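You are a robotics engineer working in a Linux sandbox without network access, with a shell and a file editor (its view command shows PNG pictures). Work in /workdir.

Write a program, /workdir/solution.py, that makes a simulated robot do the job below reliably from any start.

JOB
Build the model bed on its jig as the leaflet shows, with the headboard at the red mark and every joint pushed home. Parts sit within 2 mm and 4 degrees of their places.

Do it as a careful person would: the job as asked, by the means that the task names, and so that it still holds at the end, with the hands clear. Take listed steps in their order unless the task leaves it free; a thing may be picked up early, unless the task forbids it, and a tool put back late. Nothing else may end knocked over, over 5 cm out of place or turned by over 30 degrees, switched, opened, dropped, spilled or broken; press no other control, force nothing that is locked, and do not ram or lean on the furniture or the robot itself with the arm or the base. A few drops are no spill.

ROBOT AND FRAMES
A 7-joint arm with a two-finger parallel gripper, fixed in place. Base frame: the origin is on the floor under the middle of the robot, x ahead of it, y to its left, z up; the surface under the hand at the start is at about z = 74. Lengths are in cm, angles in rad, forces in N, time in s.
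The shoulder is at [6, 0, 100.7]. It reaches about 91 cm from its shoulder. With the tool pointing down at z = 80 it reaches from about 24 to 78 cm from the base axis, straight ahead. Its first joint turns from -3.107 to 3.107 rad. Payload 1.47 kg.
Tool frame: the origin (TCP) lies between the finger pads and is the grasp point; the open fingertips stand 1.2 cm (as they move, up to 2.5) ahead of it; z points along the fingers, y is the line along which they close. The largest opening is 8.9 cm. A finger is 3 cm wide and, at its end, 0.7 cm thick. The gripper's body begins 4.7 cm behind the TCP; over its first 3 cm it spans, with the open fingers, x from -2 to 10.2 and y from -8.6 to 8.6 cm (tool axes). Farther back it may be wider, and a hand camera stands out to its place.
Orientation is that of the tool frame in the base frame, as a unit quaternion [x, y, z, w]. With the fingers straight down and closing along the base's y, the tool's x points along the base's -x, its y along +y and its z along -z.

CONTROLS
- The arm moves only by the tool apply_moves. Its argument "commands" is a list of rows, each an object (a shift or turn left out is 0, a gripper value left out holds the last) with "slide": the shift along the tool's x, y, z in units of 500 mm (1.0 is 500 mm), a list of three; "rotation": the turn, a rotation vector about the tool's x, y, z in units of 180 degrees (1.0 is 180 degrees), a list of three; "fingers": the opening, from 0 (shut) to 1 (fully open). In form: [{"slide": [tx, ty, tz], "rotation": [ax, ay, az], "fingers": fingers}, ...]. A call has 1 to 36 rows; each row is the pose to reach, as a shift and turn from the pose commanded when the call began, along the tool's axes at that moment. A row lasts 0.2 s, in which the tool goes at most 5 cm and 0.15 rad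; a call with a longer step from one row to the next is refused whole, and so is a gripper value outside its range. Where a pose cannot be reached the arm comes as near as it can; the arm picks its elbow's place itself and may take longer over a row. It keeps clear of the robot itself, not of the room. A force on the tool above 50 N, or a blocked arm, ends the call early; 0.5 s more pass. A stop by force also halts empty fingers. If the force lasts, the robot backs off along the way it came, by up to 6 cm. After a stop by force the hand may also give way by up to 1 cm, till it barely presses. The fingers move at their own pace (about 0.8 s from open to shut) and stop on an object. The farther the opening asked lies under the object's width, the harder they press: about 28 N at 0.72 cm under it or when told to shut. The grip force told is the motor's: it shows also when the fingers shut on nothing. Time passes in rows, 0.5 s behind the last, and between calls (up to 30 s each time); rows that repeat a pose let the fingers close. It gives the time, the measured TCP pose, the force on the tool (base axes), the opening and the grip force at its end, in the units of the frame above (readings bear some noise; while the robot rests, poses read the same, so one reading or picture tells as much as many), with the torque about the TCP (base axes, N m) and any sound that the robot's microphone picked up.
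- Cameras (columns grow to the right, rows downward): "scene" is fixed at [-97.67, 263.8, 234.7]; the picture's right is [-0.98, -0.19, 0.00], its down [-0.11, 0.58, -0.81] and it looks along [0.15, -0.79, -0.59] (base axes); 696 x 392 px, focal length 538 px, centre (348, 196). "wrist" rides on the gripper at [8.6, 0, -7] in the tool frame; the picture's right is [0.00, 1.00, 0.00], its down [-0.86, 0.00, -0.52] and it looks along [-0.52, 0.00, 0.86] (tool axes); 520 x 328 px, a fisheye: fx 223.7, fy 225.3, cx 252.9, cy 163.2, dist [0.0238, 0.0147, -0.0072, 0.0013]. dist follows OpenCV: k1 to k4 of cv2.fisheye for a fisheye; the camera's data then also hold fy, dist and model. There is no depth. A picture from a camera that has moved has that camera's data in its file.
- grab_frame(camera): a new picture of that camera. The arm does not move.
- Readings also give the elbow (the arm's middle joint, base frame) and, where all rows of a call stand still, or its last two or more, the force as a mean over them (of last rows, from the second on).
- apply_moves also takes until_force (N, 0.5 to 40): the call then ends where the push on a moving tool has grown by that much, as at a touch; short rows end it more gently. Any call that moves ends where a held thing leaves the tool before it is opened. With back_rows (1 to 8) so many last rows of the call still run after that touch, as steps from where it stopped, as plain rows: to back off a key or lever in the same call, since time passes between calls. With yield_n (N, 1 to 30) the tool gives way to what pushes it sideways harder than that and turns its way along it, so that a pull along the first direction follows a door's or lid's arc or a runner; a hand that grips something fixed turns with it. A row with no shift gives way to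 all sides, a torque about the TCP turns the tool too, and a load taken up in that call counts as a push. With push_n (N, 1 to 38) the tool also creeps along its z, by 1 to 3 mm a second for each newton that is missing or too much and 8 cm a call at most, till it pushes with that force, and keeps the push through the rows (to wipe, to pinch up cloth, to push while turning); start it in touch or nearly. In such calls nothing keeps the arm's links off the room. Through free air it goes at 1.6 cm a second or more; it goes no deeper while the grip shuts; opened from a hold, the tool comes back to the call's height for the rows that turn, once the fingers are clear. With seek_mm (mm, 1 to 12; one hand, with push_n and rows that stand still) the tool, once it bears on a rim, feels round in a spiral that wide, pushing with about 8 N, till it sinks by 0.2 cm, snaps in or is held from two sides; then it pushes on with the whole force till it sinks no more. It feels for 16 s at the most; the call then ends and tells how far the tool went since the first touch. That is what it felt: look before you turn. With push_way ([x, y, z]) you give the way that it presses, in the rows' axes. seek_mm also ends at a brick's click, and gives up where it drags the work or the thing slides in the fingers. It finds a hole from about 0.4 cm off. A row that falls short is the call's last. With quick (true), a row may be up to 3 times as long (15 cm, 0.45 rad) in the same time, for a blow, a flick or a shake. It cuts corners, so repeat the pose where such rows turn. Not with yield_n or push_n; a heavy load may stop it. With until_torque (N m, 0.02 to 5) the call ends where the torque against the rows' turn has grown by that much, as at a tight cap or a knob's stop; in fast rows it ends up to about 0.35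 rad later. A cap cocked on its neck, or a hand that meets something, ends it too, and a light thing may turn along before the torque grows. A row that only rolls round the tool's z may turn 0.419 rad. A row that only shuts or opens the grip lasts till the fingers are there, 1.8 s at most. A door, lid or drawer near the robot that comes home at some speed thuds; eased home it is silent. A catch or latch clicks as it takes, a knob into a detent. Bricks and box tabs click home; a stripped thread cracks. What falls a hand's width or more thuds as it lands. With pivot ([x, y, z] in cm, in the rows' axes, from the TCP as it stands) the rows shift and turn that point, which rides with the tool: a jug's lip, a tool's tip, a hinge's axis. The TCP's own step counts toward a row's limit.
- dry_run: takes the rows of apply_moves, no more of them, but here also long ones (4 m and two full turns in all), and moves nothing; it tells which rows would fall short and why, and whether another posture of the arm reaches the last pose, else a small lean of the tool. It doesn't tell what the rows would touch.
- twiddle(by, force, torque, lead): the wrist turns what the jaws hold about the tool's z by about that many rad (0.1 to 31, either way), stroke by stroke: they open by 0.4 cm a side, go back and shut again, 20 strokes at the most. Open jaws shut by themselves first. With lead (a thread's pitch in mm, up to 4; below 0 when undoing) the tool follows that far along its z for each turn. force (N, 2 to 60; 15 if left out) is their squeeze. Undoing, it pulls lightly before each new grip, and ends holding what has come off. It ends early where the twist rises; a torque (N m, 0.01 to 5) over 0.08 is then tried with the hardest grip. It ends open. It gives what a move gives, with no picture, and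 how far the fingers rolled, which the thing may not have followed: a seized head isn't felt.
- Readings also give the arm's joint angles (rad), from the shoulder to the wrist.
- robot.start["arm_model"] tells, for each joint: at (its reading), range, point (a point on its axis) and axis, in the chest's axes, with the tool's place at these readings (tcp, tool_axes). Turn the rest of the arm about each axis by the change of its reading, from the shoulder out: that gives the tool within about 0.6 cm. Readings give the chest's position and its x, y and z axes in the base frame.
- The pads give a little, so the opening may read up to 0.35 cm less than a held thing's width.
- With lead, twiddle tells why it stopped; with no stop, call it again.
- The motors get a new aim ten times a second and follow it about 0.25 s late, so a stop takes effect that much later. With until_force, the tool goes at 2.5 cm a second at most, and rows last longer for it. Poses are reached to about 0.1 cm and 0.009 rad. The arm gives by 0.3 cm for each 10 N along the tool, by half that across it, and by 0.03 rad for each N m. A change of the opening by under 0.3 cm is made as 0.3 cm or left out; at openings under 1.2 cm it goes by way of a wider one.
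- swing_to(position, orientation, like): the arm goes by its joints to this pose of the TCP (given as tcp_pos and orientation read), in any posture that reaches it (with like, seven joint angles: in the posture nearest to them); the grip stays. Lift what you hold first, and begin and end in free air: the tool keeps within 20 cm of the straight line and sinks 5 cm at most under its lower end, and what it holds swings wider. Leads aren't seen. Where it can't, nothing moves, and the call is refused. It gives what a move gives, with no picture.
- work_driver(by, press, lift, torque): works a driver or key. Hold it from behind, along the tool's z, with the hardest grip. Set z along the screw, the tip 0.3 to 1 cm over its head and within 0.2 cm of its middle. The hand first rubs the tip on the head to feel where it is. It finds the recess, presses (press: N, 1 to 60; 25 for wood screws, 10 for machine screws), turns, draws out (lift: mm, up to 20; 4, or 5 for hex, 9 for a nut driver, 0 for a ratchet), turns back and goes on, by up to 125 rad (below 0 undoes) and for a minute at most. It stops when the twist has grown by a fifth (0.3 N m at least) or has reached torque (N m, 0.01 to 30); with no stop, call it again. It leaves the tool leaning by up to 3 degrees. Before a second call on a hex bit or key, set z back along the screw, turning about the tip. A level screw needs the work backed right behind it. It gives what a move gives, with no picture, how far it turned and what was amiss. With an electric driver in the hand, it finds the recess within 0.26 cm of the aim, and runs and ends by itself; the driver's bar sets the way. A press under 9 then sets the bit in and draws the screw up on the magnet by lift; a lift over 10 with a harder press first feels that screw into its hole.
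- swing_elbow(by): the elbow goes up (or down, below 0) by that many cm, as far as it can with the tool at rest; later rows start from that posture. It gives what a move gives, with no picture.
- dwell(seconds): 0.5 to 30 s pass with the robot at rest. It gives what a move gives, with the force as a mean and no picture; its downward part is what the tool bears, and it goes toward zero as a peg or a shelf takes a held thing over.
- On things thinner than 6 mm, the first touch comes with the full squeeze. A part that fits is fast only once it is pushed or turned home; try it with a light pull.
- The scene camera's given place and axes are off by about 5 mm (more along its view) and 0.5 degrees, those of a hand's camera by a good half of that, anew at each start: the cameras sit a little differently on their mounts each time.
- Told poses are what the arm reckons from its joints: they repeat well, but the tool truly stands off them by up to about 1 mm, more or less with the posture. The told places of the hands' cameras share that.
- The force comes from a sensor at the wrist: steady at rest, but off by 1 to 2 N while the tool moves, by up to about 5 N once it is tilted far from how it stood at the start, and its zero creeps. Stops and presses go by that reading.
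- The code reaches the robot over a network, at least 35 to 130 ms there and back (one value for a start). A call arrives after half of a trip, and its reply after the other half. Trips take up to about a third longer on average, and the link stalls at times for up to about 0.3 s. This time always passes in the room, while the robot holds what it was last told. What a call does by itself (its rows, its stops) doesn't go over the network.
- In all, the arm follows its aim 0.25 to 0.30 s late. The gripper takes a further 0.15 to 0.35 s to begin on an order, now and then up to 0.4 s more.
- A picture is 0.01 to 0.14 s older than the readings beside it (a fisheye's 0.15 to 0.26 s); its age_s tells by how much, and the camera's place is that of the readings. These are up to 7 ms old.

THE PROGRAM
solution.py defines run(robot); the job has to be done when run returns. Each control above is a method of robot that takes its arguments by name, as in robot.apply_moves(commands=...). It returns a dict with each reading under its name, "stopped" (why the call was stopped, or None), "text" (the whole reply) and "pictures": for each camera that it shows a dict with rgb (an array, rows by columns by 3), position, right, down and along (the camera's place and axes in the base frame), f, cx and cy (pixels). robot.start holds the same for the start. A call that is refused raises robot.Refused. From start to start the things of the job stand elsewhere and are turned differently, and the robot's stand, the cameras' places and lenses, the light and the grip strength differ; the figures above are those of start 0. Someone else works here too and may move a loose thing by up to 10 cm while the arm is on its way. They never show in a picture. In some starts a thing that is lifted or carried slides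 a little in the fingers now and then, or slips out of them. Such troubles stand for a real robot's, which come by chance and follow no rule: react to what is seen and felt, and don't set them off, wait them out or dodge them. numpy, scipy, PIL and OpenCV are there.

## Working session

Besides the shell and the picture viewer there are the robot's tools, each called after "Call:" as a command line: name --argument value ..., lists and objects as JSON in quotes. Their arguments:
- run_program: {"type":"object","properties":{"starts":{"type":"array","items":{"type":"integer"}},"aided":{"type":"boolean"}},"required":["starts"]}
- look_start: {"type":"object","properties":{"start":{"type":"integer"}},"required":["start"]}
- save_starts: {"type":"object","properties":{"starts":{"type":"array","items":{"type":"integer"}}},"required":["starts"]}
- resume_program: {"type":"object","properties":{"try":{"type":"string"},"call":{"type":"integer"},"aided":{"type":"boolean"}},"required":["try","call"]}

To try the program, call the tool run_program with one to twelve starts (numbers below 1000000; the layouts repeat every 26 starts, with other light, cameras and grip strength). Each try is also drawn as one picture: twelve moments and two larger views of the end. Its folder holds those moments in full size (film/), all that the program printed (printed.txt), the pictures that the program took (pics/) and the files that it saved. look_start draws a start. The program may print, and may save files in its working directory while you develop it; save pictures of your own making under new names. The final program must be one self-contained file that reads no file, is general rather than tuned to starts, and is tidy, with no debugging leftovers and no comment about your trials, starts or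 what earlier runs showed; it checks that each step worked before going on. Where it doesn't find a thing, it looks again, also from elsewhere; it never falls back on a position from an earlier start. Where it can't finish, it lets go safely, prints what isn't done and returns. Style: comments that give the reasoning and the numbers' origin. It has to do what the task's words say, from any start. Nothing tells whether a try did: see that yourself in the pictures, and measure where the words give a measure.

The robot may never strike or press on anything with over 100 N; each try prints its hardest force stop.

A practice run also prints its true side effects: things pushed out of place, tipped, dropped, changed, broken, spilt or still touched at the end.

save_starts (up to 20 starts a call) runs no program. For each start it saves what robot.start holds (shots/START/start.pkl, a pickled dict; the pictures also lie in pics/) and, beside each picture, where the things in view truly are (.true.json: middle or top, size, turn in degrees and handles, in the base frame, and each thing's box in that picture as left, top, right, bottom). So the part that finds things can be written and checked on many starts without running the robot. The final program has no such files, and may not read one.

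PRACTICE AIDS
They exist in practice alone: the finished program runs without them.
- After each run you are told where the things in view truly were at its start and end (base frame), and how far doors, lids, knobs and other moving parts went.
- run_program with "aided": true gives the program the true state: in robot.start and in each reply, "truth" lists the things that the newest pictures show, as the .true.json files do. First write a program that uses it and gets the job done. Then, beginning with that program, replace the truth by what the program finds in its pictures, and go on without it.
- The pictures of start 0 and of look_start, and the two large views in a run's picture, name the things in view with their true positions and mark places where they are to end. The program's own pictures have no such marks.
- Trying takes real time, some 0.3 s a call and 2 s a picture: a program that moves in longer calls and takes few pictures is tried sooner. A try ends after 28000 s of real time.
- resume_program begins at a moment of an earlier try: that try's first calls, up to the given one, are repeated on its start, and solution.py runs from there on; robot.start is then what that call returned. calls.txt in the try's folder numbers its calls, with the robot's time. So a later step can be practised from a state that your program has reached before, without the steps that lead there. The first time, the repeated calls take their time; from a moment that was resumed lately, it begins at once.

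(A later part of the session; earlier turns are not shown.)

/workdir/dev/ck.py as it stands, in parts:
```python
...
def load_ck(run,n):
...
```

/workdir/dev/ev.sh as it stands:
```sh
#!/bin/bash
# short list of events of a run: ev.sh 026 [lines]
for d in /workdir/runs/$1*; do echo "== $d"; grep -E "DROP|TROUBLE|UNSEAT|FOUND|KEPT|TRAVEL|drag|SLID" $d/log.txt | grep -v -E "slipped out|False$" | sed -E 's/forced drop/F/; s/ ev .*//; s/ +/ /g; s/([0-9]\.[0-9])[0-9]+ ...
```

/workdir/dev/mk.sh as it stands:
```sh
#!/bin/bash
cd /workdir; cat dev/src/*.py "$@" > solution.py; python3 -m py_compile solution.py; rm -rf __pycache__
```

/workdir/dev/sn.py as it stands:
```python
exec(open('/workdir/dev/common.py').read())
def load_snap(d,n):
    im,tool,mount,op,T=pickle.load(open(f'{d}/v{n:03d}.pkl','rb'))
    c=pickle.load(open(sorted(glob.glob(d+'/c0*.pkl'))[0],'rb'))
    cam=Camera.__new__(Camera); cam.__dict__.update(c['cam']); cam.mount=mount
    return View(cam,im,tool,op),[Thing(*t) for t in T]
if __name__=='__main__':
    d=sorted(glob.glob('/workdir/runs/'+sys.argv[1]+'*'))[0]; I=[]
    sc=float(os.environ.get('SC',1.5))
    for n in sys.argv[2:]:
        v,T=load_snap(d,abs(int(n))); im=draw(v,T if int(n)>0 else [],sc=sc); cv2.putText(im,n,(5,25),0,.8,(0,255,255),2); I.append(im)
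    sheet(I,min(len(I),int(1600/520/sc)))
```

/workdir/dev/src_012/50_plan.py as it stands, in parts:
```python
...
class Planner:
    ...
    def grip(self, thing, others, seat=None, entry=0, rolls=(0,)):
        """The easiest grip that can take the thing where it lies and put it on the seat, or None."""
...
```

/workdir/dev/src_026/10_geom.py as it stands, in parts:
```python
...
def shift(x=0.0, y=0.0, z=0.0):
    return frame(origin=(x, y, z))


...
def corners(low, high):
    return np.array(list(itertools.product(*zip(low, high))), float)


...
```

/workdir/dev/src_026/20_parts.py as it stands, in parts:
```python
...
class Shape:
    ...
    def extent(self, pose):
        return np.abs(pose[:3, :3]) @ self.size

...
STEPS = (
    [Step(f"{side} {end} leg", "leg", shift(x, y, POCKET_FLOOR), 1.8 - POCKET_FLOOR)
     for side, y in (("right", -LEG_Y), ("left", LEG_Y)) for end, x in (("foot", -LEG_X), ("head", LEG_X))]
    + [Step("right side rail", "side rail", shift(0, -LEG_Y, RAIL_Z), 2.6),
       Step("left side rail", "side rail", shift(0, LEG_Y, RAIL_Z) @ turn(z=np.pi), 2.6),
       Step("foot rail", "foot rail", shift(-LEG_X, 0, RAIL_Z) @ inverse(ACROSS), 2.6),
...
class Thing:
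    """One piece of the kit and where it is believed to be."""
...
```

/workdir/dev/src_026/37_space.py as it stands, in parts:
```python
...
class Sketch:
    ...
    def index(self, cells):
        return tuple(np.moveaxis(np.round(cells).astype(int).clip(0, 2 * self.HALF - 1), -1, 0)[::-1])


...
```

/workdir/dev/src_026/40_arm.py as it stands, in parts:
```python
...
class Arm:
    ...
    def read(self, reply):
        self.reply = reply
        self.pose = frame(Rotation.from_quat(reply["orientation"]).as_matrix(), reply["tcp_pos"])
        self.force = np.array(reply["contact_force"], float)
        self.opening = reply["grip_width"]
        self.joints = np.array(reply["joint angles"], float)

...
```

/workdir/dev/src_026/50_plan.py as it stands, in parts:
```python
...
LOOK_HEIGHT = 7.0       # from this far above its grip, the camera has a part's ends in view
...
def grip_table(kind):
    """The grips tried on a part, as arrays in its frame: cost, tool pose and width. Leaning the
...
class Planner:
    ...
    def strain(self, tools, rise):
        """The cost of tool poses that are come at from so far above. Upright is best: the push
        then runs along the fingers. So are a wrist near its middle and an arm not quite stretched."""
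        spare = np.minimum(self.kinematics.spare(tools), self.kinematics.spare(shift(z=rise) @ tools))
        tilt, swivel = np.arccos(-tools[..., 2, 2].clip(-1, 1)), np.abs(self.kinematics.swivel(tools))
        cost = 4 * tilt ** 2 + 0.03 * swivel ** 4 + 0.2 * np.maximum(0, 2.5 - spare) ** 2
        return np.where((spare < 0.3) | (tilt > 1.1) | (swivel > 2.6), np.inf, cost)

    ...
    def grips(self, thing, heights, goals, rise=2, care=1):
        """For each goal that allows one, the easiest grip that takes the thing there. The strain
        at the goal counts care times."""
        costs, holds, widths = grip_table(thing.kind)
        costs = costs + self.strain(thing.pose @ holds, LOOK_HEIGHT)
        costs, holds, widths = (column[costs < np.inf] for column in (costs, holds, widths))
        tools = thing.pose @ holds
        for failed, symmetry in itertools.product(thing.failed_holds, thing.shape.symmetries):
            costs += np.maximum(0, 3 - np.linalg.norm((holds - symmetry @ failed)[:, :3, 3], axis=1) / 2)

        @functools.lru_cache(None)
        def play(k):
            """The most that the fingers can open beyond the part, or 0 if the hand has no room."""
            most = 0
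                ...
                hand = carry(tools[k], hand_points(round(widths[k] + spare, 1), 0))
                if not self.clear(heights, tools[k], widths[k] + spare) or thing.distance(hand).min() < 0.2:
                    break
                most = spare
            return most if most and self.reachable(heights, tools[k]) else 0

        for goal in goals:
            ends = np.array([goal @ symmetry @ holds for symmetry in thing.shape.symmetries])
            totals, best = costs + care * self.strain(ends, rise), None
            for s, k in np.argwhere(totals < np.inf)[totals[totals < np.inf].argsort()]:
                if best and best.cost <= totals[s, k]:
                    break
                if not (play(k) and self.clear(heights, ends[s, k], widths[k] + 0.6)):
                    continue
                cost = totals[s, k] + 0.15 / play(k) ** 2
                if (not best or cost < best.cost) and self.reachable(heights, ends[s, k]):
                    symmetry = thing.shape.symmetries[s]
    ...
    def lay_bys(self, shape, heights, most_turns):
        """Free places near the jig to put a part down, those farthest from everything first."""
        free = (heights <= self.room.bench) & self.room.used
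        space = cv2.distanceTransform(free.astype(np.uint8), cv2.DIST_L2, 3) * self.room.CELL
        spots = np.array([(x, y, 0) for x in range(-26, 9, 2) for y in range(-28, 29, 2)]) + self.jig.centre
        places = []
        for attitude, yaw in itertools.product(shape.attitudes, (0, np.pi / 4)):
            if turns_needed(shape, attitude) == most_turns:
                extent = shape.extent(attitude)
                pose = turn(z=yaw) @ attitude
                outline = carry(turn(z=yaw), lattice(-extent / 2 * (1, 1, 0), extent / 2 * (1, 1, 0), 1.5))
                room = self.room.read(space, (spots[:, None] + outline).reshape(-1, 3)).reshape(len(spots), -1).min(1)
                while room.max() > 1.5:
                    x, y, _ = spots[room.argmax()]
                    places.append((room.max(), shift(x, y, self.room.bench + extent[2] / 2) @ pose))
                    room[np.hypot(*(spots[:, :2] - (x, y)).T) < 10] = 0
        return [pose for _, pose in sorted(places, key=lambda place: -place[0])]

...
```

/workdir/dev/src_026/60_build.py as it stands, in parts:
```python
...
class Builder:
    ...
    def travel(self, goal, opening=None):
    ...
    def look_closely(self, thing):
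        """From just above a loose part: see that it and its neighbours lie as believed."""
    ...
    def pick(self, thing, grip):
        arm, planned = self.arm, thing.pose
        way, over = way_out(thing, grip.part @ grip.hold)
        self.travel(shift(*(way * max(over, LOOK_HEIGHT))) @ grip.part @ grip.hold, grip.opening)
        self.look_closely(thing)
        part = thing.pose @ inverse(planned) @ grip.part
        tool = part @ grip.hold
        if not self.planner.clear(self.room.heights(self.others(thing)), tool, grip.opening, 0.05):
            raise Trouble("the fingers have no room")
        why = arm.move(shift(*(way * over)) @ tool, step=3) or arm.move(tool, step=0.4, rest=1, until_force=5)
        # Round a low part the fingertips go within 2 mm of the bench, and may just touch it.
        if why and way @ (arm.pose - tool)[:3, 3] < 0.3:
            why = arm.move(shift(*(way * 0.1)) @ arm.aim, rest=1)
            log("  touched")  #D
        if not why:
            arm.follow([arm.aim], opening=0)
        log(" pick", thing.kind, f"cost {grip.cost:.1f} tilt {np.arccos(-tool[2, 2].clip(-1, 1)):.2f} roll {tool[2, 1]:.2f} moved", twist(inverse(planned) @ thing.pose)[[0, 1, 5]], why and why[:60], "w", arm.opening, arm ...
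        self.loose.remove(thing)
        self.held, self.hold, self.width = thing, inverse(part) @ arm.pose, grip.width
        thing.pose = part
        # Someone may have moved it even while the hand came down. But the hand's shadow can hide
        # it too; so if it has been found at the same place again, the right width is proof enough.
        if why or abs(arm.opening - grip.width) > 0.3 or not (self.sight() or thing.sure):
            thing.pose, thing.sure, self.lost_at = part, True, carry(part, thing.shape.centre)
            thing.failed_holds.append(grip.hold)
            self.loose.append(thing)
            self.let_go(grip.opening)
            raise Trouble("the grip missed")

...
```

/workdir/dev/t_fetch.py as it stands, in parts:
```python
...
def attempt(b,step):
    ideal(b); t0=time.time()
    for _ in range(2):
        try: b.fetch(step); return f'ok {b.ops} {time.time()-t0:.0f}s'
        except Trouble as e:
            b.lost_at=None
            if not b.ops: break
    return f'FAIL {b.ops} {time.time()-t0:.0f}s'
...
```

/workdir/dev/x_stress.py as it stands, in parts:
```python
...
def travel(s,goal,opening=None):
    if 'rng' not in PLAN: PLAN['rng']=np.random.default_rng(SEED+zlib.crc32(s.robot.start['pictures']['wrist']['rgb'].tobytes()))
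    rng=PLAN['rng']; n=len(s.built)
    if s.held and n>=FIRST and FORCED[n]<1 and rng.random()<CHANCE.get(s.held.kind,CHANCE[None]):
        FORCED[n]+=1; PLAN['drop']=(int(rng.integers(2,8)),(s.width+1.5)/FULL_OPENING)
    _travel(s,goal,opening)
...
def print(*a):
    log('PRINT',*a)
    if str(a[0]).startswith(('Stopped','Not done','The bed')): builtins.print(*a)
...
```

```bash
cd /workdir; python3 - <<'E'
p='dev/src/50_plan.py'; s=open(p).read()
s=s.replace('''        spare = np.minimum(self.kinematics.spare(tools), self.kinematics.spare(shift(z=rise) @ tools))
''','''        raised = tools.copy()
        raised[..., 2, 3] += rise
        spare = np.minimum(self.kinematics.spare(tools), self.kinematics.spare(raised))
''')
s=s.replace('''        costs, holds, widths = grip_table(thing.kind)
        costs = costs + self.strain(thing.pose @ holds, LOOK_HEIGHT)
''','''        def strain(pose, tools, least):
            # The fingertips, under 3 cm below the TCP, come down from 1 cm above the part.
            top = Thing(thing.kind, pose).corners()[:, 2].max()
            return self.strain(tools, np.maximum(least, top + 4 - tools[..., 2, 3]))

        costs, holds, widths = grip_table(thing.kind)
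        costs = costs + strain(thing.pose, thing.pose @ holds, LOOK_HEIGHT)
''')
s=s.replace("costs + care * self.strain(ends, rise), None","costs + care * strain(goal, ends, rise), None")
old=s[s.index("                while room.max() > 1.5:"):s.index("        return [pose for _, pose in sorted(places")]
new='''                # A part on its end keeps so far from the front that it would not topple off the bench.
                worth = np.where(room > 1.5, room - np.maximum(0, extent[2] / 2 + front - spots[:, 0]), -np.inf)
                while worth.max() > -np.inf:
                    x, y, _ = spots[worth.argmax()]
                    places.append((worth.max(), shift(x, y, self.room.bench + extent[2] / 2) @ pose))
                    worth[np.hypot(*(spots[:, :2] - (x, y)).T) < 10] = -np.inf
'''
s=s.replace(old,new)
s=s.replace('''        places = []
        for attitude, yaw in''','''        places, front = [], self.room.low[0] + self.room.CELL * self.room.used.any(0).argmax()
        for attitude, yaw in''')
open(p,'w').write(s)
p='dev/src/60_build.py'; s=open(p).read()
s=s.replace('''        self.travel(shift(*(way * max(over, LOOK_HEIGHT))) @ grip.part @ grip.hold, grip.opening)
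        self.look_closely(thing)
''','''        try:
            self.travel(shift(*(way * max(over, LOOK_HEIGHT))) @ grip.part @ grip.hold, grip.opening)
        except Trouble:
            thing.failed_holds.append(grip.hold)
            raise
        self.look_closely(thing)
''')
open(p,'w').write(s)
E
cat > dev/t.py <<'E'
exec(open('/workdir/dev/t_fetch.py').read().split("if __name__=='__main__':\n  if len")[0])
for n in (182,216):
    b=load_ck('026_start1',n); print(attempt(b,STEPS[5]))
E
python3 dev/t.py; export OMP_NUM_THREADS=1 OPENBLAS_NUM_THREADS=1; (timeout 500 python3 dev/t_fetch.py 40 1 any > dev/o1.txt 2>&1 &); timeout 500 python3 dev/t_fetch.py 40 2 top > dev/o2.txt 2>&1; sleep 45; grep -c " ok " dev/o1.txt dev/o2.txt; grep -v " ok " dev/o1.txt dev/o2.txt | cut -c1-200; grep -h -E "rail|plank" dev/o[12].txt | grep ">" | cut -c13-170 | head -14
```

```text
ok ['drag 1', 'side 0.75>0.82@48,-9', 'side 0.82>0.75@41,30', 'side 0.00'] 8s
ok ['side 0.00>0.00@48,-9', 'side 0.82>0.75@41,30', 'side 0.00'] 1s
dev/o1.txt:38
dev/o2.txt:40
eft side rail jig [-3. 12.  1.] r 48 [ 0.  0. -1.] ok ['side 0.75>0.82@53,-11', 'side 0.82>0.75@46,20', 'side 0.00'] 6s
ight side rail jig [0. 6. 3.] r 47 [ 0.  0. -1.] ok ['side 0.82>0.75@49,30', 'side 0.82>0.75@39,-18', 'side 0.00'] 3s
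lank 2 jig [12. -0. 16.] r 59 [0. 1. 0.] ok ['dark 0.82>0.75@46,-4', 'dark 0.82>0.75@46,-5', 'dark 0.00'] 13s
left side rail jig [ 0. 14.  1.] r 35 [0. 1. 0.] ok ['side 0.75>0.82@44,-21', 'side 0.67>0.90@38,15', 'side 0.00'] 6s
lank 3 jig [19. -0.  1.] r 66 [0. 1. 0.] ok ['cher 0.00>0.00@57,-15', 'cher 0.60>0.97@55,-16', 'cher 0.82>0.75@46,29', 'cher 0.00'] 37s
head rail jig [10.  3.  7.] r 54 [ 0. -1.  0.] ok ['head 0.60>0.97@45,36', 'head 0.97>0.60@41,22', 'head 0.00'] 8s
ead rail jig [21.  5.  1.] r 53 [ 0.  0. -1.] ok ['head 0.75>0.82@45,28', 'head 0.97>0.60@41,-12', 'head 0.00'] 9s
lank 3 jig [27.  1.  1.] r 72 [0. 1. 0.] ok ['cher 0.90>0.67@55,-11', 'cher 0.82>0.75@46,34', 'cher 0.00'] 18s
left side rail jig [-0. 16.  1.] r 44 [ 0.  0. -1.] ok ['side 0.75>0.82@55,-10', 'side 0.67>0.90@46,22', 'side 0.00'] 3s
plank 3 jig [ 17. -13.   1.] r 68 [0. 1. 0.] ok ['cher 0.00>0.00@52,-14', 'cher 0.60>0.97@53,-16', 'cher 0.82>0.75@46,-15', 'cher 0.00'] 29s
left side rail jig [-0. 17.  1.] r 42 [0. 1. 0.] ok ['side 0.60>0.97@54,-14', 'side 0.82>0.75@44,36', 'side 0.00'] 6s
foot rail jig [-13.   2.   7.] r 56 [ 0. -1.  0.] ok ['foot 0.82>0.75@51,-7', 'foot 0.82>0.75@50,-11', 'foot 0.00'] 20s
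right side rail jig [-3. -1.  2.] r 54 [ 0. -1.  0.] ok ['side 0.75>0.82@47,-15', 'side 0.67>0.90@41,25', 'side 0.00'] 3s
left side rail jig [1. 8. 2.] r 51 [0. 1. 0.] ok ['side 0.75>0.82@55,-10', 'side 0.67>0.90@50,-12', 'side 0.00'] 3s
```

```bash
cd /workdir; sed -i "s/FORCED\[n\]<1 and rng.random()<CHANCE.get(s.held.kind,CHANCE\[None\])/FORCED[n]<2 and rng.random()<CHANCE.get(s.held.kind,CHANCE[None])*0.3**FORCED[n]/; s/^SEED=0.*/SEED=1; FIRST=0; CHANCE={None:0.4,'leg':0.25,'slat':0.2,'post':0.2}/" dev/x_stress.py; dev/mk.sh dev/dbg.py dev/x_stress.py; mkdir -p dev/src_027; cp dev/src/*.py dev/src_027; sync
```

```text
(no output)
```

Call:
run_program --starts '[1,3,10,11,13,17]' --aided true

```text
start 1: the program ran to its end; ended at 2572 s after 1296 calls; force stops 1, the hardest at 50 N; side effects: none; picture: runs/027_start1/film.png
truly, at the start (base frame, cm): model leg middle [40.3, 42.3, 76.8], turned 160.0 degrees; model leg middle [36.4, 56.6, 76.8], turned -178.0 degrees; model leg middle [37.5, -3.2, 76.8], turned 68.0 degrees; model leg middle [36.3, -15.1, 76.8], turned 165.0 degrees; long side rail middle [38.5, 17.5, 75.3], turned 92.0 degrees; long side rail middle [43.8, 19.6, 75.3], turned -86.0 degrees; foot rail middle [56.1, -0.8, 75.3], turned -6.0 degrees; notched head rail middle [70.1, 36.6, 75.3], turned -4.0 degrees; centre beam middle [57.5, -5.2, 74.7], turned -1.0 degrees; model slat middle [62.8, -10.0, 74.5], turned 3.0 degrees; model slat middle [59.3, -15.1, 74.5], turned -4.0 degrees; model slat middle [56.4, -22.6, 74.5], turned -1.0 degrees; model slat middle [57.9, -27.6, 74.5], turned -180.0 degrees; model slat middle [66.0, 60.5, 74.5], turned 4.0 degrees; forked post middle [42.8, 52.6, 75.0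], turned -8.0 degrees; forked post middle [44.0, -17.2, 75.0], turned -10.0 degrees
truly, at the end (base frame, cm): model leg middle [50.3, 29.0, 77.8], turned 0.0 degrees; model leg middle [50.3, 6.1, 77.8], turned 90.0 degrees; model leg middle [67.3, 29.1, 77.8], turned 90.0 degrees; model leg middle [67.3, 6.0, 77.8], turned -180.0 degrees; long side rail middle [67.2, 17.5, 79.3], turned 90.0 degrees; long side rail middle [35.1, -2.6, 74.6], turned -1.0 degrees; foot rail middle [40.9, 18.5, 75.3], turned -90.0 degrees; notched head rail middle [70.1, 36.6, 75.3], turned -4.0 degrees; centre beam middle [57.5, -2.9, 74.7], turned -13.0 degrees; model slat middle [62.8, -10.1, 74.5], turned 3.0 degrees; model slat middle [59.3, -15.1, 74.5], turned -4.0 degrees; model slat middle [56.4, -22.6, 74.5], turned -1.0 degrees; model slat middle [57.9, -27.6, 74.5], turned -180.0 degrees; model slat middle [66.0, 60.5, 74.5], turned 4.0 degrees; forked post middle [42.8, 52.6, 75.0], turned -8.0 degrees; forked post middle [44.0, -17.2, 75.0], turned -10.0 degrees
Stopped: dev watchdog

start 3: the program ran to its end; ended at 1281 s after 625 calls; force stops 0; side effects: none; picture: runs/027_start3/film.png
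truly, at the start (base frame, cm): model leg middle [40.5, 48.9, 76.8], turned 18.0 degrees; model leg middle [41.9, 57.9, 76.8], turned -22.0 degrees; model leg middle [48.8, -0.2, 76.8], turned 123.0 degrees; model leg middle [46.8, -6.0, 76.8], turned -171.0 degrees; long side rail middle [41.7, 24.3, 75.3], turned 93.0 degrees; long side rail middle [46.2, 18.2, 75.3], turned -87.0 degrees; foot rail middle [64.3, -0.3, 75.3], turned -3.0 degrees; notched head rail middle [60.9, 36.1, 75.3], turned 177.0 degrees; centre beam middle [63.7, -6.5, 74.7], turned -1.0 degrees; model slat middle [67.2, -9.9, 74.5], turned 0.0 degrees; model slat middle [72.8, -15.5, 74.5], turned -3.0 degrees; model slat middle [70.5, -20.1, 74.5], turned -1.0 degrees; model slat middle [77.2, -25.0, 74.5], turned 9.0 degrees; model slat middle [64.5, 60.9, 74.5], turned -179.0 degrees; forked post middle [48.0, 57.4, 75.0], turned -10.0 degrees; forked post middle [44.7, -18.9, 75.0], turned -10.0 degrees
truly, at the end (base frame, cm): model leg middle [55.3, 29.1, 77.8], turned 0.0 degrees; model leg middle [72.3, 6.1, 77.8], turned -90.0 degrees; model leg middle [55.3, 6.1, 77.8], turned 90.0 degrees; model leg middle [72.3, 29.0, 77.8], turned 0.0 degrees; long side rail middle [72.4, 17.5, 79.3], turned 90.0 degrees; long side rail middle [55.4, 17.6, 79.3], turned -90.0 degrees; foot rail middle [63.9, 6.0, 79.3], turned 0.0 degrees; notched head rail middle [63.9, 29.0, 79.3], turned 180.0 degrees; centre beam middle [63.9, 17.5, 79.3], turned 90.0 degrees; model slat middle [63.9, 9.9, 80.5], turned 0.0 degrees; model slat middle [63.9, 13.7, 80.5], turned 0.0 degrees; model slat middle [63.9, 17.6, 80.5], turned 0.0 degrees; model slat middle [63.8, 21.3, 80.5], turned 0.0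 degrees; model slat middle [63.9, 25.1, 80.5], turned 180.0 degrees; forked post middle [58.4, 29.0, 83.8], turned -90.0 degrees; forked post middle [69.4, 29.0, 83.8], turned 90.0 degrees
The bed is built.

start 10: the program ran to its end; ended at 1244 s after 600 calls; force stops 0; side effects: none; picture: runs/027_start10/film.png
truly, at the start (base frame, cm): model leg middle [36.7, 44.6, 76.8], turned 121.0 degrees; model leg middle [32.9, 60.0, 76.8], turned -117.0 degrees; model leg middle [30.6, -6.1, 76.8], turned 98.0 degrees; model leg middle [30.5, -11.3, 76.8], turned -99.0 degrees; long side rail middle [33.1, 17.1, 75.3], turned 93.0 degrees; long side rail middle [40.0, 11.8, 75.3], turned -90.0 degrees; foot rail middle [61.2, -1.9, 75.3], turned -3.0 degrees; notched head rail middle [48.2, 36.0, 75.3], turned 179.0 degrees; centre beam middle [46.2, -6.2, 74.7], turned 0.0 degrees; model slat middle [57.4, -10.8, 74.5], turned -5.0 degrees; model slat middle [56.6, -15.5, 74.5], turned -2.0 degrees; model slat middle [55.4, -19.4, 74.5], turned 0.0 degrees; model slat middle [50.4, -27.7, 74.5], turned 42.0 degrees; model slat middle [54.8, 60.0, 74.5], turned 0.0 degrees; forked post middle [41.0, 56.4, 75.0], turned 3.0 degrees; forked post middle [37.5, -14.6, 75.0], turned 4.0 degrees
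truly, at the end (base frame, cm): model leg middle [62.3, 29.0, 77.8], turned 90.0 degrees; model leg middle [62.3, 6.0, 77.8], turned -180.0 degrees; model leg middle [45.3, 6.0, 77.8], turned -180.0 degrees; model leg middle [45.3, 29.0, 77.8], turned -90.0 degrees; long side rail middle [45.4, 17.5, 79.3], turned -90.0 degrees; long side rail middle [62.4, 17.5, 79.3], turned 90.0 degrees; foot rail middle [53.9, 6.0, 79.3], turned 0.0 degrees; notched head rail middle [53.9, 29.0, 79.3], turned 180.0 degrees; centre beam middle [53.9, 17.6, 79.3], turned 90.0 degrees; model slat middle [53.8, 9.9, 80.5], turned 0.0 degrees; model slat middle [53.9, 13.8, 80.5], turned 0.0 degrees; model slat middle [53.9, 21.3, 80.5], turned 0.0 degrees; model slat middle [53.9, 17.5, 80.5], turned 0.0 degrees; model slat middle [53.8, 25.1, 80.5], turned 0.0 degrees; forked post middle [48.4, 29.1, 83.8], turned -90.0 degrees; forked post middle [59.4, 29.1, 83.8], turned 90.0 degrees
The bed is built.

start 11: the program ran to its end; ended at 956 s after 351 calls; force stops 0; side effects: none; picture: runs/027_start11/film.png
truly, at the start (base frame, cm): model leg middle [38.8, 30.8, 76.8], turned -164.0 degrees; model leg middle [35.6, 37.0, 76.8], turned 64.0 degrees; model leg middle [36.9, -11.3, 76.8], turned 27.0 degrees; model leg middle [44.5, -14.8, 76.8], turned 11.0 degrees; long side rail middle [32.3, 13.1, 75.3], turned 96.0 degrees; long side rail middle [36.7, 12.3, 75.3], turned -90.0 degrees; foot rail middle [56.5, -7.1, 75.3], turned 1.0 degrees; notched head rail middle [55.4, 32.3, 75.3], turned 178.0 degrees; centre beam middle [54.2, -10.4, 74.7], turned 0.0 degrees; model slat middle [30.6, -13.8, 74.5], turned -89.0 degrees; model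 slat middle [58.6, -16.3, 74.5], turned 9.0 degrees; model slat middle [52.2, -23.6, 74.5], turned 8.0 degrees; model slat middle [57.8, -36.9, 74.5], turned 21.0 degrees; model slat middle [52.9, 56.5, 74.5], turned 2.0 degrees; forked post middle [34.5, 47.1, 75.0], turned 6.0 degrees; forked post middle [38.3, -24.6, 75.0], turned 10.0 degrees
truly, at the end (base frame, cm): model leg middle [62.6, 24.0, 78.1], turned 179.0 degrees; model leg middle [61.0, 0.5, 79.0], turned 23.0 degrees; model leg middle [47.2, 24.0, 77.4], turned 89.0 degrees; model leg middle [46.5, 1.0, 77.4], turned -34.0 degrees; long side rail middle [56.0, 11.4, 80.1], turned 112.0 degrees; long side rail middle [48.5, 16.2, 77.4], turned -92.0 degrees; foot rail middle [53.0, -2.5, 79.3], turned 26.0 degrees; notched head rail middle [44.1, 18.1, 78.3], turned -147.0 degrees; centre beam middle [54.2, -10.4, 74.7], turned 0.0 degrees; model slat middle [30.6, -13.8, 74.5], turned -89.0 degrees; model slat middle [58.6, -16.3, 74.5], turned 9.0 degrees; model slat middle [52.2, -23.6, 74.5], turned 8.0 degrees; model slat middle [57.8, -36.9, 74.5], turned 21.0 degrees; model slat middle [52.9, 56.5, 74.5], turned 2.0 degrees; forked post middle [34.5, 47.1, 75.0], turned 6.0 degrees; forked post middle [38.3, -24.6, 75.0], turned 10.0 degrees
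Stopped: dev watchdog

start 13: the program ran to its end; ended at 1650 s after 571 calls; force stops 0; side effects: bed beam on the floor; picture: runs/027_start13/film.png
truly, at the start (base frame, cm): model leg middle [37.0, 46.4, 76.8], turned 148.0 degrees; model leg middle [38.6, 33.0, 76.8], turned 159.0 degrees; model leg middle [44.1, -14.1, 76.8], turned 0.0 degrees; model leg middle [37.9, -23.6, 76.8], turned 14.0 degrees; long side rail middle [37.2, 12.1, 75.3], turned 82.0 degrees; long side rail middle [43.8, 16.0, 75.3], turned -90.0 degrees; foot rail middle [57.4, -5.8, 75.3], turned -4.0 degrees; notched head rail middle [58.6, 30.8, 75.3], turned -179.0 degrees; centre beam middle [59.5, -10.3, 74.7], turned 2.0 degrees; model slat middle [62.5, -14.4, 74.5], turned -2.0 degrees; model slat middle [61.2, -19.0, 74.5], turned -3.0 degrees; model slat middle [59.6, -22.9, 74.5], turned 1.0 degrees; model slat middle [60.5, -27.8, 74.5], turned 1.0 degrees; model slat middle [56.4, 56.7, 74.5], turned 2.0 degrees; forked post middle [43.1, 50.7, 75.0], turned -6.0 degrees; forked post middle [43.0, -23.9, 75.0], turned 0.0 degrees
truly, at the end (base frame, cm): model leg middle [67.3, 1.1, 77.8], turned 90.0 degrees; model leg middle [50.3, 1.0, 77.8], turned 90.0 degrees; model leg middle [67.3, 24.1, 77.8], turned 0.0 degrees; model leg middle [50.3, 24.0, 77.8], turned 90.0 degrees; long side rail middle [67.3, 12.6, 79.3], turned 90.0 degrees; long side rail middle [50.3, 12.5, 79.3], turned -90.0 degrees; foot rail middle [58.8, 1.0, 79.3], turned 0.0 degrees; notched head rail middle [58.8, 24.0, 79.3], turned -180.0 degrees; centre beam middle [24.8, -31.1, 0.6], turned 1.0 degrees; model slat middle [62.5, -14.4, 74.5], turned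 -2.0 degrees; model slat middle [61.2, -19.0, 74.5], turned -3.0 degrees; model slat middle [59.6, -22.9, 74.5], turned 1.0 degrees; model slat middle [60.5, -27.8, 74.5], turned 1.0 degrees; model slat middle [56.4, 56.7, 74.5], turned 2.0 degrees; forked post middle [43.1, 50.7, 75.0], turned -6.0 degrees; forked post middle [43.0, -23.9, 75.0], turned 0.0 degrees
Stopped: dev watchdog

start 17: the program ran to its end; ended at 1525 s after 812 calls; force stops 0; side effects: none; picture: runs/027_start17/film.png
truly, at the start (base frame, cm): model leg middle [41.2, 36.5, 76.8], turned -57.0 degrees; model leg middle [36.9, 44.5, 76.8], turned -97.0 degrees; model leg middle [46.6, -2.2, 76.8], turned 6.0 degrees; model leg middle [42.3, -9.1, 76.8], turned -156.0 degrees; long side rail middle [37.1, 9.9, 75.3], turned 85.0 degrees; long side rail middle [43.9, 18.4, 75.3], turned -85.0 degrees; foot rail middle [47.2, -24.9, 75.3], turned 88.0 degrees; notched head rail middle [58.1, 37.3, 75.3], turned -180.0 degrees; centre beam middle [64.9, -3.3, 74.7], turned 0.0 degrees; model slat middle [60.8, -10.3, 74.5], turned -7.0 degrees; model slat middle [60.7, -15.3, 74.5], turned -2.0 degrees; model slat middle [60.9, -19.0, 74.5], turned -1.0 degrees; model slat middle [70.3, -23.2, 74.5], turned 3.0 degrees; model slat middle [56.4, 60.2, 74.5], turned 3.0 degrees; forked post middle [39.1, 56.3, 75.0], turned 25.0 degrees; forked post middle [39.2, -19.5, 75.0], turned -16.0 degrees
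truly, at the end (base frame, cm): model leg middle [67.3, 29.0, 77.8], turned -90.0 degrees; model leg middle [50.3, 29.0, 77.8], turned -180.0 degrees; model leg middle [67.3, 6.0, 77.8], turned 0.0 degrees; model leg middle [50.3, 6.0, 77.8], turned 180.0 degrees; long side rail middle [67.4, 17.5, 79.3], turned 90.0 degrees; long side rail middle [50.3, 17.5, 79.3], turned -90.0 degrees; foot rail middle [58.8, 6.0, 79.3], turned 0.0 degrees; notched head rail middle [58.9, 29.0, 79.3], turned 180.0 degrees; centre beam middle [58.9, 17.5, 79.3], turned 90.0 degrees; model slat middle [58.9, 9.9, 80.5], turned 0.0 degrees; model slat middle [58.9, 13.7, 80.5], turned 0.0 degrees; model slat middle [58.9, 25.1, 80.5], turned 0.0 degrees; model slat middle [58.9, 17.5, 80.5], turned 0.0 degrees; model slat middle [58.9, 21.3, 80.5], turned 0.0 degrees; forked post middle [64.4, 29.0, 83.8], turned -90.0 degrees; forked post middle [53.4, 29.0, 83.8], turned -90.0 degrees
The bed is built.
```

```bash
cd /workdir; sync; for s in 1 11 13; do dev/ev.sh 027_start$s 22 | head -23; done
```

```text
== /workdir/runs/027_start1
 DROP leg F 4.7 [44.9 25.5 83.3] 138.5
 FOUND flat leg 73.9 False [47.3 35.3 75.5] [ 1. -0. -0.]
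 TROUBLE the grip missed
 FOUND flat leg 73.9 False [36.5 48.9 76.7] [0. 0. 1.]
 DROP leg F 4.7 [46.2 28.3 84.9] 234.0
 FOUND flat leg 73.9 False [45.2 40.6 75.5] [-1. 0. 0.]
      2  SLID
 TROUBLE the part has slid in the fingers
 SLID
 DROP side rail F 2.6 [48.9 17.5 85.6] 391.4
 FOUND flat side rail 73.9 False [42.6 17.5 75.2] [-0. -0. 1.]
 drag side rail [-0.8 11.9 0. ] stopped in row 7: th [ 0.1 -0.0 -0.4]
 FOUND flat side rail 73.9 False [42.7 31.7 75.2] [-0. 0. 1.]
 DROP side rail F 2.6 [45.9 25.5 85.6] 509.5
 FOUND flat side rail 73.9 False [42.6 29.7 74.5 ] [0. 1. 0.]
 SLID
 TROUBLE the part has slid in the fingers
 DROP side rail stopped in row 10: the force on the tool passed its limit at 50 N (the readings are from after
 FOUND flat beam 73.9 False [57.3 -3.9 74.6] [0. 0. 1.]
 FOUND flat side rail 73.9 True [59.1 -1.6 75.3] [-0.0 0.0 -0.9]
 FOUND in space foot rail [55.3 -5.7 75.9] [ 0.1 -0.9 0.2]
 TROUBLE a part is not where it was
== /workdir/runs/027_start11
 DROP side rail F 2.6 [45.3 12.4 85.7 ] 219.4
 FOUND in space side rail [45.3 8.4 79.2] [-0.0 0.0 1. ]
 DROP head rail F 2.6 [54.0 25.6 85.5] 330.8
 FOUND in space head rail [53.7 29.2 78.7] [0.3 0.0 0.9]
      3  SLID
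 UNSEATED head rail
 TROUBLE the part has to be put in again
      3  SLID
 TROUBLE the part does not go in
 DROP head rail F 2.6 [45.9 17.3 85.4] 863.7
 FOUND flat head rail 74.9 True [44.5 59.2 76.0] [ 0.0 -0.2 0.9]
 UNSEATED foot rail
 FOUND in space foot rail [53.0 -2.5 79.3] [ 0.3 -0.2 0.9]
== /workdir/runs/027_start13
 DROP side rail F 2.6 [50.3 12.5 85.5] 212.3
 FOUND in space side rail [50.3 12.5 79.2] [0. 0.0 1. ]
 DROP beam F 2.6 [61.1 -1.7 85.2] 341.4
 FOUND flat beam 73.9 False [60.6 -9.6 74.4] [-0. 1. -0.]
      2  SLID
 TROUBLE the part has slid in the fingers
 FOUND flat beam 75.7 False [69.6 9.2 76.3] [0. 0. 1.]
 FOUND flat post 73.9 False [43.0 50.7 74.8] [ 1. -0. 0.]
 TROUBLE the beam cannot be gripped
 TROUBLE no beam was found
 FOUND flat beam 75.7 True [69.3 11.4 76.2] [0.0 0.0 1. ]
 TROUBLE the beam cannot be gripped
 TROUBLE no beam was found
 FOUND flat beam 75.7 False [69.4 11.1 76.3] [-0. 0. 1.]
 TROUBLE the beam cannot be gripped
 TROUBLE no beam was found
 FOUND flat beam 75.7 False [69.4 11.1 76.3] [0. 0. 1.]
      2  TROUBLE the beam cannot be gripped
 TROUBLE no beam was found
 FOUND flat beam 75.7 False [69.4 11.3 76.3] [-0. 0. 1.]
 TROUBLE the beam cannot be gripped
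 TROUBLE no beam was found
```

```bash
cd /workdir; L=runs/027_start13/log.txt; n=$(grep -n "DROP beam" $L | head -1 | cut -d: -f1); sed -n "$n,+62p" $L | grep -v -E "measure|checkpoint|PRINT" | cut -c1-175
```

```text
  DROP beam forced drop 2.69 [61.16 -1.7  85.21] 341.4
 TROUBLE a part slipped out of the fingers
centre beam 342.8
   [v42 call 183]
   [v43 call 185]
   [v44 call 187]
   [v45 call 189]
   [v46 call 191]
  FOUND flat beam 73.9 False [60.618 -9.663 74.468] [-0.  1. -0.] ev 794/926 29/33 True
 find again [58.68  -3.246 83.22 ] []
centre beam 357.6
  see beam True ev 74/84 5/5
   [v47 call 193]
 pick beam cost 8.6 tilt 0.75 roll 0.00 moved [-0.152 -0.019  0.001] None w 1.37 27.5 [ 0.036  0.034 -0.006]
  free [-0.057  0.294 -0.02 ] gain 2.3 True
   [v48 call 197]
  hand [-0.03   0.051 -0.    -0.003 -0.001  0.   ] work [-0.093  0.074  0.003] ev 21/24 5/5
  free [-0.004  0.044 -0.004] gain 0.0 True
   [v49 call 199]
  hand [ 0.001  0.001  0.001 -0.    -0.     0.   ] work [-0.087  0.069  0.031] ev 23/24 5/5
  lower stopped in row 4:  [-0.003 -0.032  0.041 -0.002  0.003 -0.001] [ 0.1 -0.3  0.7]
  see beam True ev 73/96 8/8
   [v50 call 205]
 pick beam cost 4.1 tilt 0.82 roll 0.00 moved [-0.049 -0.281 -0.002] None w 1.2 27.8 [-0.006 -0.015 -0.018]
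  free [-0.013 -0.739 -0.113] gain 4.3 False
  SLID
   [v51 call 210]
  hand [-0.01   0.03  -0.739  0.007 -0.113 -0.002] work [-0.016 -0.08   0.008] ev 40/60 2/4
  free [0.713 1.294 0.03 ] gain 12.1 False
  SLID
   [v52 call 212]
  hand [ 0.707  0.004  1.295  0.005  0.03  -0.001] work [-0.053 -0.041  0.027] ev 68/70 4/4
 TROUBLE the part has slid in the fingers
centre beam 438.4
  free [-0.333 -0.398  0.037] gain 3.0 True
   [v53 call 214]
  hand [ 0.004  0.019 -0.002  0.002  0.    -0.   ] work [-0.086  0.007 -0.012] ev 56/70 4/4
  lower stopped in row 7:  [ 0.717 -0.031  0.084 -0.002 -0.005 -0.   ] [ 0.2 -0.1  0.3]
centre beam 453.4
   [v54 call 220]
   [v55 call 222]
   [v56 call 224]
   [v57 call 226]
   [v58 call 228]
  DOUBT post [43.085 50.761 74.813] ev 21/143 22/23 59.36864926038736
  DOUBT beam [ 46.843 -11.432  85.412] ev 71/488 4/40 8.56747058481106
  FOUND flat beam 75.7 False [48.282  9.27  76.261] [0. 1. 0.] ev 448/816 41/76 False
   edge [ 42.812 -33.608  74.418] beam [ 45.775 -34.4    73.273] 0.64 ev 651/993 14/44 True [] -1.41
   edge [ 42.812 -33.608  74.418] post [ 38.902 -34.241  75.467] 0.39 ev 247/634 62/167 False [] 0.03
   edge [33.236  0.66  74.298] beam [32.204 -7.349 73.571] 0.55 ev 479/848 15/45 False [] -1.36
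   edge [33.236  0.66  74.298] post [31.684 -6.319 73.208] 0.59 ev 409/658 32/93 False [] -2.31
   edge [33.368  0.45  74.596] beam [32.241 -9.446 73.422] 0.55 ev 481/863 11/33 False [] -1.53
   edge [33.368  0.45  74.596] post [31.689 -6.393 73.213] 0.59 ev 416/659 31/93 False [] -2.29
   edge [33.433  0.726 74.741] beam [32.235 -1.391 73.643] 0.58 ev 498/850 16/42 False [] -1.15
   edge [33.433  0.726 74.741] post [31.818 -6.396 73.479] 0.57 ev 397/656 41/116 False [] -2.12
   edge [33.589 -1.542 75.149] beam [32.238 -1.363 73.651] 0.58 ev 501/849 16/42 False [] -1.16
```

```bash
cd /workdir; SC=1.5 python3 dev/sn.py 027_start13 50 51 52 53; grep -B4 -A0 "TROUBLE the part has slid in" runs/02[567]*/log.txt | grep -E "free|hand" | cut -c6-150 | head -40
```

```text
025_start0/log.txt-  free [-0.957 -0.194  0.692] gain 118.9 False
025_start0/log.txt-  hand [-0.968 -0.002 -0.187  0.001  0.692  0.008] work [0. 0. 0.] ev 120/153 41/65
025_start0/log.txt-  free [-0.049 -0.033  0.089] gain 7.8 False
025_start0/log.txt-  hand [-0.05   0.008 -0.037 -0.002  0.089 -0.001] work [ 0.008 -0.115  0.058] ev 44/84 20/25
025_start0/log.txt-  free [-0.45   0.539  0.342] gain 11.2 False
025_start0/log.txt-  hand [-0.445  0.102  0.535 -0.     0.342  0.001] work [ 0.019 -0.135  0.054] ev 45/78 25/36
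025_start0/log.txt-  free [-0.503  0.612  0.338] gain 7.7 False
025_start0/log.txt-  hand [-0.531  0.103  0.613 -0.001  0.337  0.   ] work [ 0.017 -0.124  0.06 ] ev 47/77 15/20
025_start0/log.txt-  free [-0.487  0.591  0.344] gain 8.4 False
025_start0/log.txt-  hand [-0.532  0.06   0.595 -0.001  0.344  0.001] work [ 0.013 -0.147  0.068] ev 45/76 24/36
025_start0/log.txt-  free [-0.452  0.235 -0.117] gain 11.8 False
025_start0/log.txt-  hand [-0.49   0.08   0.218 -0.005 -0.117 -0.002] work [ 0.033 -0.132  0.032] ev 41/82 32/44
026_start18/log.txt-  free [-0.249  0.431  0.011] gain 18.1 True
026_start18/log.txt-  hand [-0.26   0.008  0.437 -0.009  0.01  -0.001] work [-0.025  0.153  0.048] ev 102/152 13/15
026_start5/log.txt-  free [-0.071  0.185 -0.036] gain 35.8 False
026_start5/log.txt-  hand [ 0.042  0.017  0.22   0.002 -0.038 -0.002] work [-0.058 -0.007 -0.018] ev 80/116 35/40
026_start5/log.txt-  free [-0.399  0.512  0.118] gain 11.0 False
026_start5/log.txt-  hand [-0.428 -0.01   0.512 -0.004  0.118 -0.004] work [-0.009  0.036  0.034] ev 31/49 13/18
027_start1/log.txt-  free [-0.571  0.829  0.462] gain 11.0 False
027_start1/log.txt-  hand [-0.571 -0.041  0.843 -0.     0.463  0.001] work [-0.011 -0.065  0.007] ev 41/77 26/36
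027_start1/log.txt-  free [ 0.118  0.57  -0.054] gain 73.5 False
027_start1/log.txt-  hand [ 0.082  0.018  0.571  0.003 -0.055 -0.001] work [ 0.005  0.041 -0.   ] ev 112/132 33/42
027_start13/log.txt-  free [0.713 1.294 0.03 ] gain 12.1 False
027_start13/log.txt-  hand [ 0.707  0.004  1.295  0.005  0.03  -0.001] work [-0.053 -0.041  0.027] ev 68/70 4/4
027_start17/log.txt-  free [-0.223 -0.277  0.239] gain 7.9 False
027_start17/log.txt-  hand [-0.206  0.001 -0.27  -0.003  0.24   0.   ] work [-0.038 -0.022 -0.027] ev 49/84 19/20
```

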